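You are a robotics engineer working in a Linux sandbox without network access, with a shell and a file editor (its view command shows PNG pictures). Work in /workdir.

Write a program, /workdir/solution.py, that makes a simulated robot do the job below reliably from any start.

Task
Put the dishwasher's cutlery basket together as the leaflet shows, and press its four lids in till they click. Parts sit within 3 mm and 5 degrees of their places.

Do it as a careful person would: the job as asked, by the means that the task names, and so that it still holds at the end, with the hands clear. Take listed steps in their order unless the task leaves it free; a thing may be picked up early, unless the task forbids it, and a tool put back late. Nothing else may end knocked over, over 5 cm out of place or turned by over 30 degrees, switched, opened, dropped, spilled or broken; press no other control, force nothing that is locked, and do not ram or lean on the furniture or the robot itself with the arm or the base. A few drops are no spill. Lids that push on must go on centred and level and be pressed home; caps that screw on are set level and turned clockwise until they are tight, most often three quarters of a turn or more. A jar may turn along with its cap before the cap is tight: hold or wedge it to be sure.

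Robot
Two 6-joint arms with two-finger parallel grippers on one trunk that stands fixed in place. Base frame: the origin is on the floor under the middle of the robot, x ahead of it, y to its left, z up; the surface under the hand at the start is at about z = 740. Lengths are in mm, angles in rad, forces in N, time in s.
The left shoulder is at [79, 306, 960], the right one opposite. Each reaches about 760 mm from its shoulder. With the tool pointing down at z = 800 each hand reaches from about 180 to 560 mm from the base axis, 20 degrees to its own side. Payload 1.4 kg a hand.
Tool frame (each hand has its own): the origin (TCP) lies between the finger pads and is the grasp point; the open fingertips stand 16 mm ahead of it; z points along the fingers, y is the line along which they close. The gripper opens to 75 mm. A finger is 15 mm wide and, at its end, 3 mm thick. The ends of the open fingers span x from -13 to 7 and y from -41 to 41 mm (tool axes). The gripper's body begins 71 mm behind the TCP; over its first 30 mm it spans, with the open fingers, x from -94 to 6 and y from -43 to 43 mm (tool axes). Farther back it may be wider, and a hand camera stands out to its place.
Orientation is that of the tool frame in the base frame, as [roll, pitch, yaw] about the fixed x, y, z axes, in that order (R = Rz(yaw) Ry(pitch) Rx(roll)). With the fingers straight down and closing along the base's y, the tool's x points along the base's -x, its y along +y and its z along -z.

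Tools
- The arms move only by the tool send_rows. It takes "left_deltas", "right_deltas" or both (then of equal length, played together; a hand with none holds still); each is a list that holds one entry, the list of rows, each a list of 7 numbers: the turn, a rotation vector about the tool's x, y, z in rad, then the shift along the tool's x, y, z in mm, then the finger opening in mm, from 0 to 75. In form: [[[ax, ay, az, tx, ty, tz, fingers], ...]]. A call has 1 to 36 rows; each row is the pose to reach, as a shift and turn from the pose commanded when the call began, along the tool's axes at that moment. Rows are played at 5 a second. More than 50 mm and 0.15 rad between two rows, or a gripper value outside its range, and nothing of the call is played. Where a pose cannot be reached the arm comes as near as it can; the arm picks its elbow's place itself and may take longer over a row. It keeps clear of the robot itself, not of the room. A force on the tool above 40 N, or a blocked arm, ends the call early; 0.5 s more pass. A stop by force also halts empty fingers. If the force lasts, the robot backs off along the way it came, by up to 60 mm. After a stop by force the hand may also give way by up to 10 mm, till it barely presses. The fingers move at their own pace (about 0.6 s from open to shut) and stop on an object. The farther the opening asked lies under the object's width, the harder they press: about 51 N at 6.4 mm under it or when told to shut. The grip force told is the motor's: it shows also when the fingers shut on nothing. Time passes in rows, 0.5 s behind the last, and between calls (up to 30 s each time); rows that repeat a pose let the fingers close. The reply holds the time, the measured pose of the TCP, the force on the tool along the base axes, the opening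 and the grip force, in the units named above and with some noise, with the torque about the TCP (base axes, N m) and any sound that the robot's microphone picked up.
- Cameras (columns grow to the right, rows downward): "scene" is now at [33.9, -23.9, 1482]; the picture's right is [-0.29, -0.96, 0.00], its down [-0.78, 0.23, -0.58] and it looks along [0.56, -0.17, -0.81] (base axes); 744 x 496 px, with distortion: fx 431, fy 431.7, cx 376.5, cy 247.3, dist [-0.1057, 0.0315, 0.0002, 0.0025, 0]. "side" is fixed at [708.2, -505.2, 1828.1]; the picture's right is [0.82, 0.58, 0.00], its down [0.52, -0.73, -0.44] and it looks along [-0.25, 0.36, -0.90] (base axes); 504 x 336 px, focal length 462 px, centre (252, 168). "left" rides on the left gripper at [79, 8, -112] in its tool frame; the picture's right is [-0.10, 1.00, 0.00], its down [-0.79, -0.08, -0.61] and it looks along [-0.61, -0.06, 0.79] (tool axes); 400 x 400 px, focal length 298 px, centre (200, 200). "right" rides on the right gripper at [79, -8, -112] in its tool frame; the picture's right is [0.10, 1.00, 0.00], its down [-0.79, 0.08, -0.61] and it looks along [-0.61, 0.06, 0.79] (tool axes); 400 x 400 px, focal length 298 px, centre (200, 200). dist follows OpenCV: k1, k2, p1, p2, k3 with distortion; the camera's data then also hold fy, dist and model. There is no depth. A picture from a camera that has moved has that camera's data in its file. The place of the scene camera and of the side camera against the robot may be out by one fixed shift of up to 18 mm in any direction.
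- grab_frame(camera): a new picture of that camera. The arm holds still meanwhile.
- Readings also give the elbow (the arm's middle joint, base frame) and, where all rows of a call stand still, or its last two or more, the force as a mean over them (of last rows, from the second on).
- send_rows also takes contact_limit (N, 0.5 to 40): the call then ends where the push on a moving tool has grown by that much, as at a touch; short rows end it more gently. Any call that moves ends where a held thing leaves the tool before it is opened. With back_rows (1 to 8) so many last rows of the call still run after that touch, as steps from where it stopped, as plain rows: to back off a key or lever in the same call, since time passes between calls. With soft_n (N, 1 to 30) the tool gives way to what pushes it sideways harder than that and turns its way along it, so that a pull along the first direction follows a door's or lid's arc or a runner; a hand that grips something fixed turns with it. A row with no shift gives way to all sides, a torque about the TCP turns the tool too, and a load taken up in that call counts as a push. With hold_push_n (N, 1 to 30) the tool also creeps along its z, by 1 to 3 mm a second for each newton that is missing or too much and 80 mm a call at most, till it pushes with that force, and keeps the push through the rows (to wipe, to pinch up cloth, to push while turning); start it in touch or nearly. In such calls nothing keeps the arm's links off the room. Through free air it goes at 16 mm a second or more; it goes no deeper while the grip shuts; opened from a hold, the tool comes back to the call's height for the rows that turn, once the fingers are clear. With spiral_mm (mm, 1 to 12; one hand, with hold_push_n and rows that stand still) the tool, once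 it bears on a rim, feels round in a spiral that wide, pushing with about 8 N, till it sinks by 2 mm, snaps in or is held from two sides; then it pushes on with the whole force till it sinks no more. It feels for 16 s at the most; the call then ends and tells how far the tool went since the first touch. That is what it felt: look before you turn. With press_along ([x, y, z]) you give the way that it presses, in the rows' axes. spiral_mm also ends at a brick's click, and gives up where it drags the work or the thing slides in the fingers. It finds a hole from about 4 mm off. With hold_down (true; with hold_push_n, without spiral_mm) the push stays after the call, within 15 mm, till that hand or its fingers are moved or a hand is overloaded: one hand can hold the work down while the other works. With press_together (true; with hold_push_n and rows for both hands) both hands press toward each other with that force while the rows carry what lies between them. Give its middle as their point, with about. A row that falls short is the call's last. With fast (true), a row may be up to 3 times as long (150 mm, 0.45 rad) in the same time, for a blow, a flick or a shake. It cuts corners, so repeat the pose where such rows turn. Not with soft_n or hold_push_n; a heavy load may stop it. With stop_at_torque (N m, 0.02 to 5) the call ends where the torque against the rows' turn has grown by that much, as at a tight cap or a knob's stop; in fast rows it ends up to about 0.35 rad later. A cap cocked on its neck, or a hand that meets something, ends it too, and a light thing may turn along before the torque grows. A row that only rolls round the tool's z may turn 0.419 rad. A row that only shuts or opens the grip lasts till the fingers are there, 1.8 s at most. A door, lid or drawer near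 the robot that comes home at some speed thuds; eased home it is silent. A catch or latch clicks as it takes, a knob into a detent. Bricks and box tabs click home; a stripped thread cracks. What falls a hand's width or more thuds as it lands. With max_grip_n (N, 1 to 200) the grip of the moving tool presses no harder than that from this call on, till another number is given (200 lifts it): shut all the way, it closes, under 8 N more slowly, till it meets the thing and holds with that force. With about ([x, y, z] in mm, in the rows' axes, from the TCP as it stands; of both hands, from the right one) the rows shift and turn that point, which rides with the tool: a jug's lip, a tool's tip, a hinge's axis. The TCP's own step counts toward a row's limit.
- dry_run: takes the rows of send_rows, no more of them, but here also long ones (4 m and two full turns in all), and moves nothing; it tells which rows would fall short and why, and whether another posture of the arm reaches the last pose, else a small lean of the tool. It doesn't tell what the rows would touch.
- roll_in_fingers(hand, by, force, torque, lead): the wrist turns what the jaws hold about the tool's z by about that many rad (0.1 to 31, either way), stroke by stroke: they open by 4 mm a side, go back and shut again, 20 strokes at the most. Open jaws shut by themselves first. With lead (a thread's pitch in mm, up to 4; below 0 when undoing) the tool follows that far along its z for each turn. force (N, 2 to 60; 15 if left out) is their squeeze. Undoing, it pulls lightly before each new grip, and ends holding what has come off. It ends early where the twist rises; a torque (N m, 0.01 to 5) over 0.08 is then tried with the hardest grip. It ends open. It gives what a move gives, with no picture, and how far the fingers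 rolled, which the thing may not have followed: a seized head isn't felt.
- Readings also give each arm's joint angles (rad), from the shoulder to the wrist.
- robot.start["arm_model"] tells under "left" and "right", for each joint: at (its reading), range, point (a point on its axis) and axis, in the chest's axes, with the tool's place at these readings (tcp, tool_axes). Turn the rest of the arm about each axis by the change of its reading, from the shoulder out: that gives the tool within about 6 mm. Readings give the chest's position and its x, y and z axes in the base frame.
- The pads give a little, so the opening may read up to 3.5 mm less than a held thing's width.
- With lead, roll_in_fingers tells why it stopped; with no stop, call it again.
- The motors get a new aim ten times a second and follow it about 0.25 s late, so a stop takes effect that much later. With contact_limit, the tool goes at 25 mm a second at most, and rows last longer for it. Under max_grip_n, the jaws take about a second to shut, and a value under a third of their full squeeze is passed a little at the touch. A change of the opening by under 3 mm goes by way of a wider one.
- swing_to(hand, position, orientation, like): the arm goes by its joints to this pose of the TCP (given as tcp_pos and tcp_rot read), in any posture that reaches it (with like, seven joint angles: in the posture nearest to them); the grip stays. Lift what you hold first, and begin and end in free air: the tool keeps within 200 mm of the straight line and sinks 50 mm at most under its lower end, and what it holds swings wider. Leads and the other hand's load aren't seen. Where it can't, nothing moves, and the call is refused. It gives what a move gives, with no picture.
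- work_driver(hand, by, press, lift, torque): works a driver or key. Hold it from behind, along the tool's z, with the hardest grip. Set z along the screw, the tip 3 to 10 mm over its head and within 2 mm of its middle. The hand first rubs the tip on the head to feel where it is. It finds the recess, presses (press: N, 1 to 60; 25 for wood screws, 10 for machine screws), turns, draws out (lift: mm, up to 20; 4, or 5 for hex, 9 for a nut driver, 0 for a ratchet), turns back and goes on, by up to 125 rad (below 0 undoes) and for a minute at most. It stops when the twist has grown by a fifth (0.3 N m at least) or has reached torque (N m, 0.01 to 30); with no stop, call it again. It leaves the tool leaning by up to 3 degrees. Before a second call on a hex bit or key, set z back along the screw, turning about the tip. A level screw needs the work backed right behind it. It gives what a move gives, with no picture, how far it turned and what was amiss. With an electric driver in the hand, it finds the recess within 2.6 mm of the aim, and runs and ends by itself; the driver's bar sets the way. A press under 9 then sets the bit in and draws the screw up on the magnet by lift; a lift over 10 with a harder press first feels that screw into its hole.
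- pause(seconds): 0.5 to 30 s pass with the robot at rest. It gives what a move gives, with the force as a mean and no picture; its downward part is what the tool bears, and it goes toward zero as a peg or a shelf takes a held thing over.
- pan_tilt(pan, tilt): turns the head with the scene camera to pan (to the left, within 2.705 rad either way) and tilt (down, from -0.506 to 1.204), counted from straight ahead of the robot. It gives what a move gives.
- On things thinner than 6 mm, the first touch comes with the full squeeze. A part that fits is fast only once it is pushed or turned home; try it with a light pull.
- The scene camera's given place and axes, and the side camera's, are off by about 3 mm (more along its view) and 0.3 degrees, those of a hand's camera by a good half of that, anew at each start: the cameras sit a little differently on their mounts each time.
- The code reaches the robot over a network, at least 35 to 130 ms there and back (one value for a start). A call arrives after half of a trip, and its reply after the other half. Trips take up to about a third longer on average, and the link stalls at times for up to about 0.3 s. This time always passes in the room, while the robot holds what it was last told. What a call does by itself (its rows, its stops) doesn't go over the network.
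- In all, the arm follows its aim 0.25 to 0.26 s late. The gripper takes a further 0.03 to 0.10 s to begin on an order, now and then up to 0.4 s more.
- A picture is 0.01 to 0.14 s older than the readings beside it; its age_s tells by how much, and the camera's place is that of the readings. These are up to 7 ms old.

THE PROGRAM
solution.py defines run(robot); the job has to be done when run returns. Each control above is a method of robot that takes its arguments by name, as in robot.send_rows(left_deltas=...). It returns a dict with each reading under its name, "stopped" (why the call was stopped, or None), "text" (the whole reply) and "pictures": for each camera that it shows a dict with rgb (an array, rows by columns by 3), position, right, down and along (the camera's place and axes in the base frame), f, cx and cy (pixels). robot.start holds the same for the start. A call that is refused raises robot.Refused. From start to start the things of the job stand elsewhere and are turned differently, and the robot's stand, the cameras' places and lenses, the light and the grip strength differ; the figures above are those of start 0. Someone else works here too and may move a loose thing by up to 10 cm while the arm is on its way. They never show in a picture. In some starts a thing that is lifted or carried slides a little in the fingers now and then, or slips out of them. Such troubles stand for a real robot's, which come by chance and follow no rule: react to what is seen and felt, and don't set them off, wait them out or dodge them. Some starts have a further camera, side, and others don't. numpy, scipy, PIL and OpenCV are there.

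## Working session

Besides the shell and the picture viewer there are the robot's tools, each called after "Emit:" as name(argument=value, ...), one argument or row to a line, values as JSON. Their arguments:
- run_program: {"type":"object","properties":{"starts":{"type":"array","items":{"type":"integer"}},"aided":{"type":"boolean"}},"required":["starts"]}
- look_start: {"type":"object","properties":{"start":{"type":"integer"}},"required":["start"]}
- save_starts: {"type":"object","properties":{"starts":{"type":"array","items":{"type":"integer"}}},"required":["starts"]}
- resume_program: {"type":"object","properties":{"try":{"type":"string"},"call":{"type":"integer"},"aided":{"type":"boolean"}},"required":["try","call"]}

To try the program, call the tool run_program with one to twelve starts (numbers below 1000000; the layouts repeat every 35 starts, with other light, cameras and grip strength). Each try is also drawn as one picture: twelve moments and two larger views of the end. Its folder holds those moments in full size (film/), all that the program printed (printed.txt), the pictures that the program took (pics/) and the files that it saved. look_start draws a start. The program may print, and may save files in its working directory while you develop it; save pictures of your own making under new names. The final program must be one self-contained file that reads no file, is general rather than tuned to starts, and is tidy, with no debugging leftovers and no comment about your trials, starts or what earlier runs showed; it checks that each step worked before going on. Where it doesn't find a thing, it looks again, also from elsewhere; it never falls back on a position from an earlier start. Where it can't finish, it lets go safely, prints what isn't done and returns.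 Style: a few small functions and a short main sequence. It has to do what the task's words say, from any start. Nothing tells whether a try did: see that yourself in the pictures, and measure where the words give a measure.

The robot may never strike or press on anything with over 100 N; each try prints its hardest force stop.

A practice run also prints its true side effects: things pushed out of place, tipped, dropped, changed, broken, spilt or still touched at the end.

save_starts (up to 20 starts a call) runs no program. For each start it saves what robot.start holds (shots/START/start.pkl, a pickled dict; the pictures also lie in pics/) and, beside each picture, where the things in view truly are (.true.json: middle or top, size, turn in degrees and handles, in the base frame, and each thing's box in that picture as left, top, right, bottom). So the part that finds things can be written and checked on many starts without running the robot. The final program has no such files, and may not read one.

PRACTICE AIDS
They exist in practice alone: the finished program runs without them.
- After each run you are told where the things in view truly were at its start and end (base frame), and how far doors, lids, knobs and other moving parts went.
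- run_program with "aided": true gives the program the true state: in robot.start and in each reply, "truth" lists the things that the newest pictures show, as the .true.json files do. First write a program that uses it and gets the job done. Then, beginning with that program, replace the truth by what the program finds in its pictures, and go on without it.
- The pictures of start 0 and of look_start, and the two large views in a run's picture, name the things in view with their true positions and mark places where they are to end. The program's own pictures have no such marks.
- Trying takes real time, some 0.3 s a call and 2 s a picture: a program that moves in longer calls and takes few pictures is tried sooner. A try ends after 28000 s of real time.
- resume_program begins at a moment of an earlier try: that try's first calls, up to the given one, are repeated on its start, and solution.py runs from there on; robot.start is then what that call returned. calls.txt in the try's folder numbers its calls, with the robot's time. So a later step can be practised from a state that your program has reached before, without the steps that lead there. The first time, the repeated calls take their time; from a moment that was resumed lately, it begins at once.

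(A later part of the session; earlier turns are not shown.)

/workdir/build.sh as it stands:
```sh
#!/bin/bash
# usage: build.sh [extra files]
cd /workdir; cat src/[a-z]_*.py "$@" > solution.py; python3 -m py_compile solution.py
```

```bash
cd /workdir && cat src/f_find.py src/h_main.py
```

```text
# ---------------------------------------------------------------- finding the things

BENCH = np.array([(150, -420), (720, 420)])
SWEEPS = np.array([[(310, 200), (400, 100), (550, 190), (520, 0)], [(260, 90), (400, 310), (600, 100), (470, 170)]])
NEARBY = np.array([(0, -20), (-70, 40), (50, -90)])
CELL = 4.0


def cues(cell, view, kind):
    """A function that tells for some points how much a view looks like a kind there, from -1 to 1, and whether it shows them."""
    free, to_tool = view.free.astype(np.float32), inv(view.tool())
    for thing in cell.things:
        for solid in thing.shape.solids[int(kind in PLATES and thing.kind in (RACK, STAND)):]:
            corners = view.project(apply(to_tool @ thing.pose(), list(itertools.product(*solid.T))))
            cv2.fillConvexPoly(free, cv2.convexHull(corners.astype(np.int32)), 0)
    cue = np.dstack([view.blue if kind is LID else view.dark if kind in PLATES else view.busy, free])
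    return lambda points: cv2.remap(cue, view.project(apply(to_tool, points)).astype(np.float32), None, cv2.INTER_NEAREST)


def evidence(cell, views, kind, spots):
    """For spots on the table: how much the views show a lid or an upright lattice there."""
    total, count = 0, 0
    for cue in (cues(cell, view, kind) for view in views):
        found = np.array([cue(spots + (0, 0, z)) for z in ((6,) if kind is LID else (30, 48, 66, 82))])
        weight = found[..., 1].mean(0)
        total, count = total + weight * np.where(found[..., 1] > 0, found[..., 0], 1).min(0), count + weight
    return total / (count + .3)


@functools.cache
def stencils(shape):
    """For a shape turned in steps of 6 degrees: weights that are positive on its walls and negative around it."""
    x, y = np.mgrid[-33:34, -33:34] * CELL
    level = 60 if shape.solids[..., 2].max() > 60 else 4
    solids = shape.solids[shape.solids[:, 1, 2] > level]
    points = apply(turn('z', -np.arange(0, 360, 6) * DEG), np.c_[x.ravel(), y.ravel(), np.full(x.size, level)])[..., None, :]
    on = gap(points, solids) < 2.5
    around = np.abs(gap(points, np.array([[solids.min((0, 1)), solids.max((0, 1))]])) - 16) < 6
    return (on / on.sum(1, keepdims=True) - .6 * around / around.sum(1, keepdims=True)).reshape(-1, *x.shape)


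def vacant(cell, kind, place):
    """Whether a place's middle is well off every known thing; a lid may have been pushed away by a larger one."""
    return all(gap(apply(inv(t.pose()), [place[:3, 3]]), np.array([[-t.kind.half, t.kind.half]])) > 20
               for t in cell.things if kind is LID or t.kind is not LID)


def candidates(cell, views, thing, area):
    """The likeliest places of a thing within an area, the same way round as it last stood."""
    turns = (round(untwist(upright(thing.pose()))[2] / DEG / 6) + np.arange(-15, 15)) % 60
    x, y = np.meshgrid(*(np.arange(*span, CELL) for span in area.T), indexing='ij')
    seen = evidence(cell, views, thing.kind, np.dstack([x, y, np.full(x.shape, TABLE)]))
    scores = np.array([cv2.filter2D(seen, -1, stencil, borderType=cv2.BORDER_CONSTANT) for stencil in stencils(thing.shape)[turns]])
    peaks = (scores == maximum_filter(scores, (5, 7, 7), mode=('wrap', 'nearest', 'nearest'))) & (scores > (.35 if thing.kind is LID else .15))
    k, i, j = np.argwhere(peaks)[np.argsort(-scores[peaks])].T
    places = shift(x[i, j], y[i, j], TABLE) @ turn('z', turns[k] * 6 * DEG)
    return [place for place in places if vacant(cell, thing.kind, place)][:5 if thing.kind is LID else 7]


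def tumbles(cell, views, plate, count=20000):
    """The likeliest poses of a plate that has tipped over where it fell: random ones are improved, and the poorer ones dropped."""
    random, kind, last = np.random.default_rng(cell.setbacks), plate.kind, upright(plate.pose())
    seen, spots = [cues(cell, view, kind) for view in views], random.uniform(-1, 1, (900, 3)) * (kind.half[0] + 12, 0, 110)
    gaps = gap(spots[:, None] + kind.middle, np.array(kind.boxes))
    on, around = spots[gaps < 1.5][:90], spots[np.abs(gaps - 8) < 3][:90]

    def merit(poses):
        fill, rim = (np.mean([cue(apply(poses, points)).prod(-1).mean(-1) for cue in seen], 0) for points in (on, around))
        sunk = np.maximum(TABLE - apply(poses, on)[..., 2].min(1), 0)
        return fill - .4 * rim - sunk / 30 - (apart(poses, last)[0] / (200 + 30 * cell.setbacks)) ** 4
    poses = last @ shift(*random.normal(0, 45 + 10 * cell.setbacks, (2, count))) @ twist(random.normal(size=(count, 6)) * (0, .15, .5, 0, 0, 0))
    poses = poses @ turn('x', random.uniform(-1.8, 1.8, count))
    poses = shift(z=TABLE - apply(poses, on)[..., 2].min(1) + random.exponential(15, count)) @ poses
    poses = poses[np.argsort(-merit(poses))[:300]]
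    for size in np.geomspace(.8, .08, 30):
        trials = poses[:, None] @ twist(random.normal(size=(len(poses), 12, 6)) * size * np.outer(np.arange(12) > 0, [.25] * 3 + [15] * 3))
        merits = merit(trials.reshape(-1, 4, 4)).reshape(-1, 12)
        poses = trials[np.arange(len(poses)), merits.argmax(1)][np.argsort(-merits.max(1))[:int(.96 * len(poses))]]
    picks = []
    for pose in poses:
        if all(apart(way, pose)[0] > 12 or apart(way, pose)[1] > 15 for way in both_ways(np.reshape(picks, (-1, 4, 4)))):
            picks.append(pose)
    slots = [t.pose() @ seat for t in cell.things for i, (k, seat) in enumerate(t.kind.seats) if k is kind and i not in t.filled]
    return [*picks[:10] @ shift(*-kind.middle), *slots]


def locate(cell, views, thing, area):
    """Searches some views for a thing whose place is unknown; tells whether it was found."""
    hits, last = [], thing.pose()
    for place in tumbles(cell, views, thing) if thing.kind in PLATES else candidates(cell, views, thing, area):
        thing.put(place, 5, 7)
        nearest = sorted(views, key=lambda view: apart(view.tool(), place)[0] / 2000 - view.share(thing) * view.broadside(thing))
        fits = [(cell.match(view, thing, 1 + 3 * (thing.kind in PLATES), thing.kind.repeats), view) for view in nearest[:2] if view.share(thing) > .6]
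        fits = [(found.score * found.quality, found, view) for found, view in fits
                if found.quality > LIKENESS[thing.kind][1] and found.score > 6]
        hits += [max(fits, key=lambda hit: hit[0])] if fits else []
    thing.put(last)
    if hits:
        _, found, view = max(hits, key=lambda hit: hit[0])
        thing.put(view.tool() @ found.pose)
        cell.belief.absorb(view.relative(thing), found.pose, found.noise + doubt(.3, 1))
        cell.missing.remove(thing)
        cell.things.append(thing)
        LOG('found', thing.kind.name, fmt(thing.pose()), round(found.score), round(found.quality, 2))  #DBG
    return bool(hits)


def study(cell, views, area):
    """Lets the known things in some views correct the belief, and searches each view for missing lids."""
    for view in views:
        cell.belief.loosen(view.arm.rows[1], np.eye(6) * .003 ** 2)
        for thing in cell.things:
            if view.share(thing) > .6:
                cell.see(view, thing, 3)
        all(locate(cell, [view], thing, area) for thing in list(cell.missing) if thing.kind is LID)


def survey(cell):
    """Looks where a lost thing was last seen, then over the whole bench and again from elsewhere, till everything is found."""
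    views, last = [], cell.missing[0].pose()[:2, 3]
    rounds = [(last, NEARBY + 12 * cell.whim(3, 2), last + [[-150], [150]])] if cell.area is not None else []
    for middle, aims, area in rounds + [(0, sweep, BENCH) for sweep in SWEEPS]:
        for arm in cell.arms:
            if not arm.load:
                cell.park(cell.other(arm))
                fresh = [view for aim in aims * (1, arm.side) + middle if (view := cell.glance(arm, (*aim, TABLE), 400))]
                if len(fresh) > 2 and area is BENCH:
                    arm.align(fresh)
                views += fresh
                study(cell, fresh, area)
        for thing in [thing for thing in cell.missing if thing.kind is not LID]:
            if views and locate(cell, views, thing, area):
                for view in views:
                    if view.share(thing) > .6:
                        cell.see(view, thing)
        if not cell.missing:
            corners = np.vstack([footprint(thing.kind, thing.pose()) for thing in cell.things])[:, :2]
            cell.area = np.array([corners.min(0), corners.max(0)]) if cell.area is None else cell.area
            return
    raise Trouble(f'the {cell.missing[0].kind.name} was not found')


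# ---------------------------------------------------------------- the job

def still_due(cell):
    """The kinds of the parts that the basket still lacks, in the leaflet's order."""
    return [kind for index, (kind, _) in enumerate(BASKET.seats) if index not in cell.basket.filled]


def fetch(cell, kind):
    """Takes the next part up, or first brings the basket or a lid to where the arms can work with it."""
    parts, basket = supply(cell, kind), cell.basket.pose()[None]
    if not parts:
        raise Trouble(f'no {kind.name} is left to take')
    if kind in PLATES and cell.all(kind):
        return pick_up(cell, cell.all(kind)[0], empty_seats(cell, kind)[0])
    if plan := drag_plan(cell):
        return draw_basket(cell, *plan)
    for index in hardest_first(cell, parts):
        if plan := seating_plan(cell, parts, index):
            return take(cell, *plan[:3], index)
        if any(set_aside(cell, lid, basket, [index], True) for lid in cell.all(kind)):
            return
    if not any(set_aside(cell, lid, basket, [index], False) for lid in cell.all(kind)):
        cell.failed.clear()
        cell.lose(parts[0].thing, 'is out of reach')
    cell.setbacks += 1


def step(cell):
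    """Does whatever is due next."""
    arm = next((arm for arm in cell.arms if arm.load), None)
    if cell.missing:
        survey(cell)
    elif arm is None:
        fetch(cell, still_due(cell)[0])
    elif arm.load.tries < len(ASIDES) and (seat := seat_for(cell, arm)):
        insert(cell, arm, *seat)
    elif arm.load.kind in PLATES and not arm.load.tries and meeting(cell, arm, arm.load.kind, arm.load.grip):
        hand_over(cell, arm)
    else:
        arm.load.tries, cell.setbacks = 0, cell.setbacks + 1
        put_back(cell, arm)


def back_off(cell):
    """After a mishap: notes what has slipped out, lets go of what is held by mistake, lifts the hands clear and checks their hold."""
    for arm in cell.arms:
        if arm.load and arm.width < EMPTY:
            cell.missing.append(Thing(cell.belief, arm.load.kind))
            cell.missing[-1].put(arm.load.pose())
            arm.load = None
        if not arm.load and arm.width > EMPTY and not arm.opening:
            arm.fingers(arm.width + 15)
        height = (arm.load or arm).pose()[2, 3] - TABLE
        if height < 150:
            arm.rise(160 - height)
        if arm.load:
            gauge(cell, arm)


def set_down(arm):
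    """Lets a held part sink till it rests on something, and lets go."""
    above = np.inf
    while (height := arm.load.pose()[2, 3] - TABLE) < above - 4 and height > 2:
        above = height
        arm.rise(-min(height, 12))
    release(arm)


def finish(cell):
    """Leaves both hands empty and clear."""
    for arm in cell.arms:
        with contextlib.suppress(Trouble):
            if arm.load:
                put_back(cell, arm)
        with contextlib.suppress(Trouble):
            if arm.load:
                set_down(arm)
            cell.park(arm)


def run(robot):
    cell = Cell(robot)
    for _ in range(100):
        if cell.setbacks > 8 or not still_due(cell):
            break
        try:
            step(cell)
        except (Trouble, robot.Refused) as trouble:
            print('trouble:', trouble)
            LOG('TROUBLE', trouble)  #DBG
            cell.setbacks += 1
            with contextlib.suppress(Trouble):
                back_off(cell)
    finish(cell)
    due = still_due(cell)
    print('not put in: ' + ', '.join(kind.name for kind in due) if due else 'the basket is put together')
```

```bash
cd /workdir && sed -n 1,290p src/g_job.py
```

```text
# ---------------------------------------------------------------- planning

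RIM, BAR = 95.0, 127.75
FLATWISE = np.vstack([pinch(0, 5, 11.5, 90, range(-20, 6, 5)), pinch(0, -5, 11.5, 90, range(10, 36, 5))])
LOOSE_LID = np.vstack([FLATWISE, pinch(0, 0, 11.5, 0, range(-20, 31, 5))])
FALLEN = {  # a plate that lies on its face is pinched between its slot and its edge, or by its bar
    DIVIDER: turn('x', np.pi / 2) @ np.vstack([pinch(x, 52, -1.5, way, range(-15, 61, 15)) for x in (-27.3, 27.3) for way in (-90, 90)]),
    HANDLE: turn('x', np.pi / 2) @ np.vstack([pinch(0, BAR, -4, way, range(-15, 31, 15)) for way in (0, 180)])}
Part = collections.namedtuple('Part', 'kind thing seat pose')  # a loose lid, or a plate in a seat of a thing, at a pose on that thing


def cornered(kind, seat, inward, z, tilt=1):
    """A part's pose over its seat, tilted so that a corner on the camera's side leads; that corner is z above the rim."""
    side, raised = (np.array([-np.sign(inv(seat)[0, 3]), -1, 0]), (5, 7)) if kind is LID else (np.array([-1, 0, 0]), (11, 0))
    corner, slope = side * kind.half, tilt * side[:2] * raised / (2 * kind.half[:2])
    return seat @ shift(*corner - side * inward + (0, 0, RIM - seat[2, 3] + z)) @ twist([-slope[1], slope[0], 0, 0, 0, 0]) @ shift(*-corner)


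def hover(kind, seat, z=None):
    """Where a part waits over its seat; a lid keeps wide of the handle's bar."""
    if kind is LID:
        return shift(y=10 * np.sign(seat[1, 3])) @ cornered(kind, seat, 0, z or 44)
    return cornered(kind, seat, 0, z or 40)


def stations(kind, seat):
    """The poses of a part on its way into a seat that try the arm's reach the most."""
    return np.array([seat, cornered(kind, seat, 0, 0, 0), hover(kind, seat)])


def lifted(poses):
    return poses[..., None, :, :] @ shift(z=np.array([0, 50]))


def room(arm, ways, grips):
    """For each way (a row of a part's poses) and each grip, the least room that is left in the joints."""
    return arm.solve(ways[..., None, :, :] @ grips)[1].min(-2)


def width_at(kind, grip):
    return kind.widths[np.argmax(np.abs(grip[:3, 1]))]


def crosswise(kind, grip):
    """Whether a grip is one with which the part cannot be put in."""
    return width_at(kind, grip) != width_at(kind, kind.grips[0])


def face_on(kind, grip):
    return kind in PLATES and crosswise(kind, grip)


def opening_for(kind, grip):
    return width_at(kind, grip) + (3.5 if kind is DIVIDER and face_on(kind, grip) else 18)


def backed(kind, grip, mm):
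    """A grip drawn back by so much: toward the part's top, or along the fingers from a plate's face."""
    return grip @ shift(z=-np.array(mm)) if face_on(kind, grip) else shift(z=np.array(mm)) @ grip


def graspable(cell, arm, part, grip, but=()):
    """Whether the open hand can come down on a part, seeing it past the robot's own body, in a way that has not failed before."""
    place, opening = part.thing.pose() @ part.pose, opening_for(part.kind, grip)
    tools = place @ backed(part.kind, grip, [12 * face_on(part.kind, grip), 20, 45])
    if any(mm < 6 and degrees < 3 for mm, degrees in (apart(place @ grip, tool) for tool in cell.failed)):
        return False
    if hidden(BODY.boxes, (tools[1] @ arm.mount)[:3, 3], apply(place, shape_of(part.kind).skin)).mean() > .3:
        return False
    return cell.leeway(arm, tools, opening, [part.thing, *but]) > 7 and (part.thing.kind in (LID, *PLATES) or cell.leeway(arm, tools, opening) > 3)


def lying(lid, place):
    """A lid as it would lie at some place."""
    return Part(LID, lid, None, inv(lid.pose()) @ place)


def lid_holds(lid):
    """Parts and grips for a lid that is only to be laid elsewhere: as it lies, or so that the shutting fingers twist it into line."""
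    return [([lying(lid, way) for way in both_ways(lid.pose() @ turn('z', np.array(angles) * DEG))], grips)
            for angles, grips in (([0], LOOSE_LID), ([-30, 30], FLATWISE))]


def hemmed_in(cell):
    """A function that tells which lids the basket would keep the hands from, at some place and with some margin."""
    tall = [thing for thing in cell.things if thing.kind is not LID]

    def hands(lid):
        return [apply(lid.pose() @ part.pose @ grip, hand(opening_for(LID, grip)))
                for parts, grips in lid_holds(lid) for part in parts for arm in cell.arms
                for grip in grips[room(arm, lifted(lid.pose() @ part.pose), grips) > .05] if graspable(cell, arm, part, grip, tall)]
    options = [(lid, points) for lid in cell.all(LID) if (points := hands(lid))]
    return lambda place, margin: {lid for lid, points in options if all(gap(apply(inv(place), one), cell.basket.shape.solids) < margin for one in points)}


def supply(cell, kind):
    """The parts of a kind that are still to be put in, each both ways round."""
    lying = [(thing, None, np.eye(4)) for thing in cell.all(kind)]
    standing = [(t, i, t.kind.seats[i][1]) for t in cell.things if t.kind is not BASKET for i in t.filled if t.kind.seats[i][0] is kind]
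    return [Part(kind, thing, seat, way) for thing, seat, pose in lying + standing for way in both_ways(pose)]


def empty_seats(cell, kind):
    return [index for index, (k, _) in enumerate(BASKET.seats) if k is kind and index not in cell.basket.filled]


def plans(cell, parts, grips, ways, merit=0):
    """Carries of one of the parts along one of the ways, the easiest first: arm, part, grip, the way's index."""
    sources = np.array([part.thing.pose() @ part.pose for part in parts])
    rooms = np.array([np.minimum(room(arm, lifted(sources), grips)[:, None], room(arm, ways, grips)) for arm in cell.arms])
    merit = np.minimum(rooms, .3) + (merit - apart(sources[:, None], ways[:, 0])[0] / 3000)[..., None]
    merit += .05 * cell.whim(2, len(parts), 1, len(grips))
    can_take = functools.cache(lambda arm, part, grip: graspable(cell, cell.arms[arm], parts[part], grips[grip]))
    enough = rooms > max(.05 - .01 * cell.setbacks, .02)
    for arm, part, way, grip in np.argwhere(enough)[np.argsort(-merit[enough])]:
        if can_take(arm, part, grip) and cell.leeway(cell.arms[arm], ways[way, 0] @ grips[grip], 14.0, cell.all(LID)) > 4:
            yield cell.arms[arm], parts[part], grips[grip], way


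def seat_ways(cell, index):
    kind, seat = BASKET.seats[index]
    return cell.basket.pose() @ np.array([stations(kind, way) for way in both_ways(seat)])


def seating_plan(cell, parts, index):
    """The easiest way to bring one of some like parts to a seat: arm, part, grip, way; or None."""
    return next(plans(cell, parts, parts[0].kind.grips, seat_ways(cell, index)), None)


def hardest_first(cell, parts):
    """The empty seats for some like parts, those first to which the fewest of them can be brought."""
    def choices(index):
        return sum(seating_plan(cell, parts[i:i + 2], index) is not None for i in range(0, len(parts), 2))
    return sorted(empty_seats(cell, parts[0].kind), key=lambda index: (choices(index), seat_ease(cell, cell.basket.pose(), index)))


def seat_for(cell, arm):
    """A seat that can be reached with a part as it is held, if possible the one that it was taken for: index, pose; or None."""
    kind, grip = arm.load.kind, arm.load.grip
    for index in sorted(empty_seats(cell, kind), key=lambda index: index != arm.load.bound_for):
        ways = seat_ways(cell, index)
        rooms = room(arm, ways, grip[None])[:, 0] - 9 * (cell.clearance(apply(ways[:, 0] @ grip, hand(14.0)), cell.all(LID)) < 2)
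        if rooms.max() > .01 and not crosswise(kind, grip):
            return index, both_ways(BASKET.seats[index][1])[np.argmax(rooms)]


def seat_room(arm, places, index, grips):
    """For poses of the basket, the room in the joints with the best of some grips at one seat."""
    kind, seat = BASKET.seats[index]
    solids = shape_of(BASKET, frozenset(range(8 * (kind is LID))) - {index}).solids
    return np.max([room(arm, places[..., None, :, :] @ stations(kind, way), grips[gap(apply(way @ grips, hand(14.0)), solids) > 4]).max(-1, initial=-1)
                   for way in both_ways(seat)], 0)


def holds(cell, arm, kind):
    """The grips with which an arm can take every plate of a kind; a lid can be laid ready for any grip."""
    if kind is LID:
        return LID.grips
    rooms = room(arm, lifted(np.array([part.thing.pose() @ part.pose for part in supply(cell, kind)])), kind.grips)
    return kind.grips[np.maximum(rooms[::2], rooms[1::2]).min(0) > .06]


def seat_ease(cell, places, index):
    return np.max([seat_room(arm, places, index, holds(cell, arm, BASKET.seats[index][0])) for arm in cell.arms], 0)


def ease(cell, places):
    """For poses of the basket, the room in the joints at the hardest of its empty seats."""
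    return np.min([seat_ease(cell, places, index) for index in range(len(BASKET.seats)) if index not in cell.basket.filled], 0)


def grid(area, step, degrees):
    x, y, yaw = np.meshgrid(*(np.arange(*span, step) for span in area.T), np.arange(0, 180, degrees) * DEG)
    return (shift(x, y, TABLE) @ turn('z', yaw)).reshape(-1, 4, 4)


def footprint(kind, places):
    return apply(places, shape_of(kind).skin[shape_of(kind).skin[:, 2] == 0])


def inside(area, kind, places):
    corners = apply(places, kind.half * [(1, 1, 0), (1, -1, 0), (-1, 1, 0), (-1, -1, 0)])[..., :2]
    return ((corners > area[0]) & (corners < area[1])).all((-1, -2))


def spacing(kind, places, other, poses):
    """For each of the places of one kind, the gap between its outline and those of another kind at some poses."""
    block = np.array([[-other.half, other.half]])
    return np.min([gap(apply(inv(pose), footprint(kind, places)), block) for pose in poses], 0)


# ---------------------------------------------------------------- picking and placing

def grasp(cell, arm, part, grip):
    """Shuts the fingers on a part; gives the grip that came about."""
    thing, width = part.thing, width_at(part.kind, grip)
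    LOG('plan', arm.name, part.kind.name, part.seat, fmt(thing.pose() @ part.pose @ grip), 'room', arm.solve(thing.pose() @ part.pose @ grip)[1].round(2))  #DBG

    def goal(z):
        return thing.pose() @ part.pose @ backed(part.kind, grip, z)
    cell.failed.append(goal(0))
    if not cell.other(arm).load:
        cell.park(cell.other(arm))
    arm.opening = opening_for(part.kind, grip)
    cell.approach(arm, thing, goal(45))
    arm.settle(goal(22))
    cell.confirm(arm, thing)
    arm.line(goal(0), step=5)
    if apart(arm.pose(), goal(0))[0] > 5:
        cell.lose(thing)
    arm.settle(goal(0), 1.2, 5)
    miss = untwist(inv(goal(0)) @ arm.pose())
    arm.fingers(0.0)
    arm.clicked = False
    LOG('grasp', thing.kind.name, 'miss', miss * ([57] * 3 + [1] * 3), 'after', untwist(inv(goal(0)) @ arm.pose()) * ([57] * 3 + [1] * 3), 'width', arm.width)  #DBG
    if not width - 2 < arm.width < width + 4:
        cell.lose(thing)
    cell.failed.pop()
    return grip @ twist(miss * (0, 1, 0, 1, 0, 1))


def take(cell, arm, part, grip, bound_for):
    arm.load = Load(arm, part, grasp(cell, arm, part, grip), bound_for)
    if part.seat is None:
        cell.things.remove(part.thing)
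    else:
        part.thing.filled -= {part.seat}
    arm.rise(150)


def release(arm):
    arm.load = None
    arm.fingers(arm.width + 8)
    arm.rise(45)


def free_spots(cell, lid, way):
    """Places for a lid, each both ways round, that are off the way that the basket is to go; and the room about them."""
    spots = grid(cell.area, 10, 30)
    spots = spots[inside(cell.area + [[0, -10], [0, 10]], LID, spots)]
    free = np.min([spacing(LID, spots, BASKET, way[-1:]) - 12] + [spacing(LID, spots, t.kind, [t.pose()]) for t in cell.things if t is not lid], 0)
    spots, free = spots[free > 8], free[free > 8]
    off_way = spacing(LID, spots, BASKET, way[::-2]) > 10
    return both_ways(spots[off_way]), np.repeat(np.minimum(free[off_way], 40), 2)


def lay_down(cell, arm, spot):
    lid = arm.load.part.thing
    cell.failed.append(spot @ arm.load.grip)
    cell.travel(arm, spot @ shift(z=50) @ arm.load.grip)
    gauge(cell, arm)
    arm.settle(spot @ shift(z=10) @ arm.load.grip, 2)
    for push in (0, 1.5):
        advance(arm, spot @ shift(z=-2), push=push)
        if arm.load.pose()[2, 3] < TABLE + 5:
            break
    else:
        raise Trouble('the lid does not come down on the table')
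    LOG('aside', fmt(spot), fmt(arm.load.pose()))  #DBG
    cell.failed.pop()
    lid.put(spot, 2, 3)
    cell.things.append(lid)
    release(arm)
    cell.confirm(arm, lid)


def set_aside(cell, lid, way, seats, ready):
    """Lays a lid handy for some seats, or quite ready for the first, off the way (poses) that the basket is to go; tells whether it could."""
    spots, free = free_spots(cell, lid, way)
    if not len(spots):
        return False
    direct, by_relay = -1, -1
    for arm in cell.arms:
        at_seat = np.array([max(seat_room(arm, way[-1], i, grip[None]) for i in seats) for grip in LID.grips])
        direct = np.maximum(direct, np.minimum(room(arm, lifted(spots), LID.grips), at_seat).max(1))
        by_relay = np.maximum(by_relay, np.minimum(room(arm, lifted(spots), LOOSE_LID[::2]).max(1), at_seat.max()))
    direct, by_relay = (np.repeat(np.clip(rooms.reshape(-1, 2).max(1), 0, .2), 2) for rooms in (direct, by_relay))
    keep = direct > .02 if ready else apart(spots, lid.pose())[0] > 10 + 20 * cell.setbacks
    spots, merit = spots[keep], (2 * direct + by_relay + free / 100)[keep]
    seatable = functools.cache(lambda i: seating_plan(cell, [lying(lid, spot) for spot in spots[2 * i:2 * i + 2]], seats[0]))
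    for arm, part, grip, index in itertools.chain(*(plans(cell, *hold, lifted(spots), merit) for hold in lid_holds(lid))):
        if (not ready or seatable(index // 2)) and graspable(cell, arm, lying(lid, spots[index]), grip):
            take(cell, arm, part, grip, None)
            lay_down(cell, arm, spots[index])
            return True
    return False
```

```bash
cd /workdir && sed -n 291,540p src/g_job.py
```

```text
def put_back(cell, arm):
    """Lays a held lid on a free spot, or stands a held plate in an empty slot of its stand."""
    kind, thing = arm.load.part[:2]
    if kind is LID:
        spots, free = free_spots(cell, thing, cell.basket.pose()[None])
        rooms = np.minimum(room(arm, lifted(spots), arm.load.grip[None])[:, 0], .2)
        for index in np.argsort(-rooms - free / 400):
            if rooms[index] > .02 and graspable(cell, arm, lying(thing, spots[index] @ shift(z=4)), arm.load.grip):
                return lay_down(cell, arm, spots[index])
        raise Trouble('there is no free spot for a lid')
    slots = [(t, i, way) for t in cell.all(RACK if kind is DIVIDER else STAND) for i in set(range(len(t.kind.seats))) - t.filled
             for way in both_ways(t.kind.seats[i][1])]
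    if not slots or face_on(kind, arm.load.grip):
        raise Trouble(f'there is no slot for the {kind.name}')
    thing, seat, pose = max(slots, key=lambda slot: arm.solve(slot[0].pose() @ slot[2] @ arm.load.grip)[1])
    cell.descend(arm, thing.pose() @ pose @ shift(z=110) @ arm.load.grip)
    gauge(cell, arm)
    if not any(feed(cell, arm, thing, pose @ shift(y=aside)) for aside in ASIDES):
        raise Trouble(f'the {kind.name} does not go back into its slot')
    thing.filled |= {seat}
    release(arm)


def drag_grip(cell, way, lids):
    """The easiest arm and grip with which to draw the basket along a way, once some lids are gone; or None."""
    basket, opening = cell.basket, opening_for(BASKET, BASKET.grips[0])
    grips = (both_ways(np.eye(4))[:, None] @ BASKET.grips).reshape(-1, 4, 4)
    options = [(spare, arm, grip) for arm in cell.arms for spare, grip in zip(room(arm, lifted(way), grips).min(0), grips) if spare > .05]
    for _, arm, grip in sorted(options, key=lambda option: -option[0]):
        if graspable(cell, arm, Part(BASKET, basket, None, np.eye(4)), grip) and cell.leeway(arm, way @ grip, opening, [basket] + lids) > 10:
            return arm, grip


def drag_plan(cell):
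    """Where the basket's seats or a lid are hard to reach: its best way to a better place, the lids in the way, arm, grip; or None."""
    start, best, hemmed = cell.basket.pose(), (np.inf, None), hemmed_in(cell)
    present, stuck = ease(cell, start[None])[0], hemmed(start, 8)
    if present > (.055 if cell.basket.filled else .12) and not stuck:
        return None
    least = .08 if stuck else max(present + .05, .08)
    places = grid(np.array([(370, -160), (540, 120)]), 15, 15)
    places = both_ways(places[inside(cell.area, BASKET, places)])
    places = places[apart(start, places)[1] <= 90]
    rooms = ease(cell, places)
    costs = sum(apart(start, places)) - 400 * np.minimum(rooms, .2) + 20 * cell.whim(len(places))
    for cost, place in sorted(zip(costs[rooms > least], places[rooms > least]), key=lambda pair: pair[0]):
        if cost > best[0]:
            break
        way = np.vstack([start[None], between(start, place, 15)])
        free = min(spacing(t.kind, t.pose(), BASKET, way[len(way) // 3:]) - 12 - 6 * (t.kind is STAND) for t in cell.all(RACK) + cell.all(STAND))
        lids = [lid for lid in cell.all(LID) if spacing(LID, lid.pose(), BASKET, way) < 10 or spacing(LID, lid.pose(), BASKET, way[-1:]) < 22]
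        lids += list(hemmed(place, 15) - set(lids)) if free > 8 else []
        cost += 70 * len(lids) + 3 * max(30 - free, 0)
        if free > 8 and cost < best[0] and stuck.isdisjoint(lids) and (hold := drag_grip(cell, way, lids)) and all(len(free_spots(cell, lid, way)[0]) for lid in lids):
            best = cost, (way, lids, *hold)
    return best[1]


def draw_basket(cell, way, lids, arm, grip):
    """Clears the basket's way of lids and draws it along by its wall."""
    basket = cell.basket
    LOG('drag', arm.name, fmt(basket.pose()), '->', fmt(way[-1]), 'lids', len(lids), 'ease', ease(cell, way[-1:]))  #DBG
    if not all(set_aside(cell, lid, way, empty_seats(cell, LID), False) for lid in lids):
        raise Trouble('a lid cannot be cleared out of the way')
    grip = grasp(cell, arm, Part(BASKET, basket, None, np.eye(4)), grip)
    arm.line(*(shift(z=2) @ way @ grip), way[-1] @ grip, step=10, push=0)
    arm.line(way[-1] @ grip, push=0)
    basket.put(arm.pose() @ inv(grip), 3, 5)
    release(arm)
    cell.confirm(arm, basket)


# ---------------------------------------------------------------- getting back a plate that has slipped out

def meeting(cell, giver, kind, hold):
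    """Where in the air the other hand can best take a plate over, fit to put it in: the plate's pose, its way round, grip; or None."""
    taker, random, best = cell.other(giver), np.random.default_rng(cell.setbacks), (-np.inf, None)
    x, y, z, heading, *tilt = random.uniform((330, -120, 930, 0, -1, -.4), (480, 120, 1030, 2 * np.pi, 1, .4), (9000, 6)).T
    places = shift(x, y, z) @ turn('z', heading) @ turn('x', tilt[0]) @ turn('y', tilt[1])
    places = places[giver.solve(places @ hold)[1] > .1]
    places = places[cell.clearance(apply(places @ hold, hand(75.0)[::5])) > 30]
    for way, grip in itertools.product(both_ways(np.eye(4)), np.vstack([kind.grips, shift(x=-10) @ kind.grips])):
        between_hands = cdist(apply(hold, hand(width_at(kind, hold))), apply(way @ grip, hand(opening_for(kind, grip)))).min()
        at_seat = max(seat_room(taker, cell.basket.pose(), index, grip[None]) for index in empty_seats(cell, kind))
        rooms = np.minimum(giver.solve(places @ hold)[1], room(taker, lifted(places @ way), grip[None])[:, 0])
        merit = np.where(rooms > .1, np.minimum(rooms, .3) + places[:, 2, 2] / 2, -np.inf) + 2 * np.clip(at_seat, 0, .15) + min(between_hands, 20) / 50
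        if between_hands > 6 and (at_seat > .02 or face_on(kind, hold)) and merit.max(initial=-np.inf) > best[0]:
            best = merit.max(), (places[merit.argmax()], way, grip)
    return best[1]


def pick_up(cell, plate, index):
    """Takes a fallen plate by its upper edge if that stands free, or else by its face."""
    kind, bar = plate.kind, shift(z=BAR)
    twists = bar @ turn('x', np.array([0, -15, 15] if kind is HANDLE else [0]) * DEG) @ inv(bar)  # the shutting fingers twist a handle into line
    parts = [Part(kind, plate, None, way) for way in both_ways(twists)]
    aloft = shift(z=100) @ both_ways(plate.pose())[:, None]
    by_face = (plan for plan in plans(cell, parts, FALLEN[kind], aloft, -.15 * (np.arange(len(parts))[:, None] > 1)) if meeting(cell, plan[0], kind, plan[2]))
    if not (plan := plate.pose()[2, 2] > .55 and seating_plan(cell, parts[:2], index) or next(by_face, None)):
        cell.failed.clear()
        cell.lose(plate, 'cannot be picked up')
    plate.loosen(2, 3)
    if not inspect(cell, plan[0], plate, plate.kind.middle, 3, kind.repeats):
        cell.lose(plate)
    take(cell, *plan[:3], index)


def hand_over(cell, giver):
    """Passes a plate that is held by its face to the other hand."""
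    load, taker = giver.load, cell.other(giver)
    gauge(cell, giver)
    if not (plan := meeting(cell, giver, load.kind, load.grip)):
        raise Trouble(f'the {load.kind.name} cannot be handed over')
    place, way, grip = plan
    LOG('meeting', fmt(place), fmt(place @ load.grip), fmt(place @ way @ grip))  #DBG
    cell.travel(giver, place @ load.grip)
    inspect(cell, taker, load, load.kind.middle, 6)
    taker.load, giver.load = Load(taker, load.part, grasp(cell, taker, Part(load.kind, load, None, way), grip), load.bound_for), None
    giver.fingers(opening_for(load.kind, load.grip))
    giver.line(giver.pose() @ shift(z=-50))
    cell.park(giver)


# ---------------------------------------------------------------- putting a part in

ASIDES = (0, 0, 1, -1, 0, 2, -2)  # mm by which one try after the other is aimed to the side


def advance(arm, *goals, step=4, push=0):
    """Moves the held part through some poses; gives by how much its highest corner stayed above the last."""
    corners = arm.load.kind.half * [(1, 1, 0), (1, -1, 0), (-1, 1, 0), (-1, -1, 0)]
    arm.line(*(goal @ arm.load.grip for goal in goals), step=step, push=push)
    short = (apply(arm.load.pose(), corners) - apply(goals[-1], corners))[:, 2].max()
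    LOG('   advance', 'push', round(push, 1), 'short', short.round(1), 'err', untwist(inv(goals[-1]) @ arm.load.pose()) * ([57] * 3 + [1] * 3), 'z', (arm.load.pose()[2, 3] - TABLE).round(1))  #DBG
    return short


def coax(arm, *goals):
    """Moves the held part through some poses, with a light push if need be; tells whether it got there."""
    return advance(arm, *goals) < 2 or any(advance(arm, goals[-1], push=push) < 2 for push in (.7, 1.4))


def feed(cell, arm, stand, seat):
    """Lets a plate into a stand's slot, one end first; tells whether it went in."""
    def at(z, tilt=1):
        return stand.pose() @ cornered(arm.load.kind, seat, 0, z - RIM, tilt)
    arm.settle(at(27) @ arm.load.grip, 1.5)
    stand.loosen(1, 2)
    cell.confirm(arm, stand)
    arm.settle(at(25) @ arm.load.grip)
    return coax(arm, at(15)) and coax(arm, at(9)) and coax(arm, at(6, 0))


def enter(cell, arm, seat, aside):
    """Brings one corner of the part in first, lays it against the wall and lets the rest down."""
    kind, basket = arm.load.kind, cell.basket
    inset = np.array([2.5, 1.5, 0])

    def at(inward, z, tilt=1):
        return basket.pose() @ cornered(kind, seat, inward, z, tilt) @ shift(y=aside)
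    if kind is LID:
        arm.line(basket.pose() @ hover(kind, seat, 8) @ arm.load.grip)
    arm.settle(at(inset, 5) @ arm.load.grip, 1.5)
    cell.confirm(arm, basket)
    arm.settle(at(inset, 3) @ arm.load.grip)
    basket.loosen(1, 2)
    return coax(arm, at(inset, -4)) and coax(arm, at(-1.5, -4), at(-1.2, -4.5, 0))


def lower(cell, arm, seat):
    """Lets a plate down in short steps. Where it catches, it is eased back, aimed anew and tried a little to one side."""
    def height():
        return (inv(cell.basket.pose() @ seat) @ arm.load.pose())[2, 3]
    for aside in (0, 0, 1.2, -1.2, 2.2, -2.2):
        cell.basket.loosen(1, 2)
        cell.confirm(arm, cell.basket)
        place, push = cell.basket.pose() @ seat @ shift(y=aside), 0
        advance(arm, place @ shift(z=height()))
        while push < 3 and (start := height()) > 1.5:
            short = advance(arm, place @ shift(z=max(start - (6 if start > 76 or push > 1 else 10), -1.5)), step=5, push=push)
            push = np.clip(push + .3 * short, 0, 2.9) if start - height() > 2 else push + 1.4
        if height() < 6:
            return True
        advance(arm, place @ shift(z=height() + 5))
    return False


def click(cell, arm, seat):
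    """Presses a lid straight down, harder each time, till it clicks."""
    place = cell.basket.pose() @ seat
    for push in (0, 5, 10, 15, 20, 25):
        if not arm.clicked:
            advance(arm, place, push=push)
    advance(arm, place, push=1)
    return arm.clicked


def inspect(cell, arm, plate, point, *search):
    """Looks at a point of a plate broadside; tells whether the plate was seen."""
    for distance in (280, 350):
        if view := cell.glance(arm, apply(plate.pose(), point), distance, plate.pose()[:3, 1]):
            study(cell, [view], BENCH)
            if cell.see(view, plate, *search):
                return True
    return False


def gauge(cell, arm, view=None):
    """Measures how a part lies in the fingers now: a lid by the hand's own camera, a plate broadside by the other hand's."""
    load, helper = arm.load, cell.other(arm)
    if load.kind is LID or face_on(load.kind, load.grip):
        load.loosen(4, (2.5, 0, 3))
        cell.see(view or arm.look(), load, 4)
    else:
        load.loosen(7, (5, 0, 9))
        inspect(cell, helper, load, (0, 0, 10), 9, load.slid(0, .5, 1, 1.5, 2, 2.5))
        cell.park(helper)
    LOG('gauge', cell.belief.x[load.row] * ([57] * 3 + [1] * 3), 'width', arm.width)  #DBG


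def withdraw(arm, basket, seat):
    kind, place = arm.load.kind, basket.pose() @ seat
    clear = place @ shift(z=max((inv(place) @ arm.load.pose())[2, 3], RIM + 8 - seat[2, 3]))
    arm.line(*(pose @ arm.load.grip for pose in (clear, basket.pose() @ hover(kind, seat, 8), basket.pose() @ hover(kind, seat))), push=0)
    basket.loosen(2, 5)


def insert(cell, arm, index, seat):
    """One try at putting the held part into a seat of the basket."""
    load, basket, home = arm.load, cell.basket, False
    gauge(cell, arm, cell.approach(arm, basket, basket.pose() @ hover(load.kind, seat) @ load.grip))
    load.tries += 1
    try:
        home = enter(cell, arm, seat, ASIDES[load.tries - 1]) and (click if load.kind is LID else lower)(cell, arm, seat)
    finally:
        if not home and arm.width > EMPTY:
            LOG('RETRY')  #DBG
            withdraw(arm, basket, seat)
    if home:
        basket.filled, cell.setbacks = basket.filled | {index}, 0
        LOG('===== done', load.kind.name, index)  #DBG
        release(arm)
        basket.loosen(1, 3)
        cell.confirm(arm, basket)
```

```bash
cd /workdir && cat devtools.py exp4.py ev.sh tl.sh res.sh; ./build.sh devtools.py exp4.py; cp -r src old/src_042
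```

```text
# appended to development builds only
import pickle,time,traceback
np.set_printoptions(precision=2,suppress=True,linewidth=200)
_T0=time.time();_LOG=[None];_N=[0];_ROBOT=[None];_NC=[0]
def LOG(*a):
    if _LOG[0] is None: _LOG[0]=open('log.txt','w')
    print(f'[{time.time()-_T0:4.0f} c{_NC[0]}]',*a,file=_LOG[0],flush=True)
def fmt(T): return f"{T[:3,3].round(1)} {Rotation.from_matrix(T[:3,:3]).as_euler('xyz',degrees=True).round(1)}"
def draw(v,items,k=2,gain=.7,mask=False,others=()):
    im=cv2.resize((255*(v.rgb/255.)**gain).astype(np.uint8),None,fx=k,fy=k,interpolation=cv2.INTER_CUBIC)
    if mask:
        m=cv2.resize(v.free,None,fx=k,fy=k,interpolation=cv2.INTER_NEAREST); im[...,0][m==0]=np.minimum(im[...,0][m==0].astype(int)+50,255)
    for i,(sh,T) in enumerate(items):
        uv=((v.project(apply(T,sh.points[v.visible(sh,T,items[:i]+items[i+1:]+list(others))]))+.5)*k).astype(int)
        for dx,dy in itertools.product(range(1+int(k>3)*2),repeat=2): im[np.clip(uv[:,1]+dy-(k>3),0,im.shape[0]-1),np.clip(uv[:,0]+dx-(k>3),0,im.shape[1]-1)]=[(0,255,0),(255,0,0),(255,255,0),(0,255,255),(255,0,255)][i%5]
    return im[:int(305*k)]
def save(f,im): cv2.imwrite(f,im[...,::-1])
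def true_pose(t): return shift(*t['centre'][:2],t['foot_top_z'][0])@turn('z',t['yaw']*DEG)
def SHOW(cell,arm,view,thing,found,model):
    _N[0]+=1
    g=model(cell.belief.x)
    LOG(f'  see#{_N[0]}',arm.name,type(thing).__name__,thing.kind.name,'s',round(float(found.score),1),'q',round(float(found.quality),2),'innov',untwist(inv(g)@found.pose)*([57]*3+[1]*3))
    bodies=cell.things+[a.load for a in cell.arms if a.load]
    pickle.dump(dict(rgb=view.rgb,mount=view.mount,focal=view.focal,centre=view.centre,width=arm.width,tool=view.tool(),guess=g,pose=found.pose,kind=thing.kind.name,filled=getattr(thing,'filled',frozenset()),
        others=[(t.kind.name,getattr(t,'filled',frozenset()),inv(view.tool())@t.pose()) for t in bodies if t is not thing]),open(f's{_N[0]:03d}.pkl','wb'))
class Spy:
    def __init__(s,r): s.r=r;s.start=r.start;s.Refused=r.Refused;s.truth=r.start.get('truth')
    def __getattr__(s,n):
        def f(**k):
            _NC[0]+=1
            r=getattr(s.r,n)(**k)
            if r.get('truth'): s.truth=r['truth']
            ex=[l for l in r['text'].split('\n') if l.strip() and (not l.startswith(('time','left','right','chest','head')) or 'out of reach' in l)]
            if n!='grab_frame' and (ex or r['stopped']): LOG('  !!',r['stopped'],ex)
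            return r
        return f
def JOINTS(*a):
    with open('joints.pkl','ab') as f: pickle.dump(a,f)
_run=run
def run(robot):
    try: _run(Spy(robot))
    except Exception as e:
        LOG(traceback.format_exc());print('CRASH',repr(e))
    print(round(time.time()-_T0),'s')
#!/bin/bash
# ev.sh run : notable events
grep "TROUBLE\|=====\|aside\|drag\|RETRY\|!! [^N]\|out of reach\|thud\|Traceback\|Error" runs/$1/log.txt | sed 's/^\[ *[0-9]* c/c/' | tr -s ' ' | sed 's/\[ /[/g; s/ \]/]/g; s/===== done //; s/ 740.\] \[-\?0. -\?0./;/g; s/hand out of reach, approached as far as the arm can//; s/TROUBLE the/T/' | cut -c1-${2:-90} | tr '\n' '|'; echo
#!/bin/bash
# tl.sh run from to : compact log between call numbers
awk -v a=$2 -v b=$3 '{if(match($0,/c[0-9]+\]/)){c=substr($0,RSTART+1,RLENGTH-2)+0} if(c>=a&&c<=b)print}' runs/$1/log.txt | sed 's/^\[ *[0-9]* c/c/' | tr -s ' ' | sed 's/\[ /[/g; s/ \]/]/g; s/Thing //; s/innov //; s/advance push/p/' | awk '{k=$1 $3 $4 $5 $7; if($2~/^see/ && k==last) next; last=k; print}' | cut -c1-${4:-130}
#!/bin/bash
grep -H RESULT runs/$1_*/log.txt | sed 's/runs.//; s/.log.txt//; s/_start/:/; s/RESULT //; s/slipped out of \(.\)[a-z]* hand/slip \1/g; s/is not where it was/lost/g; s/\.0//g' | cut -c1-${2:-600}
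```

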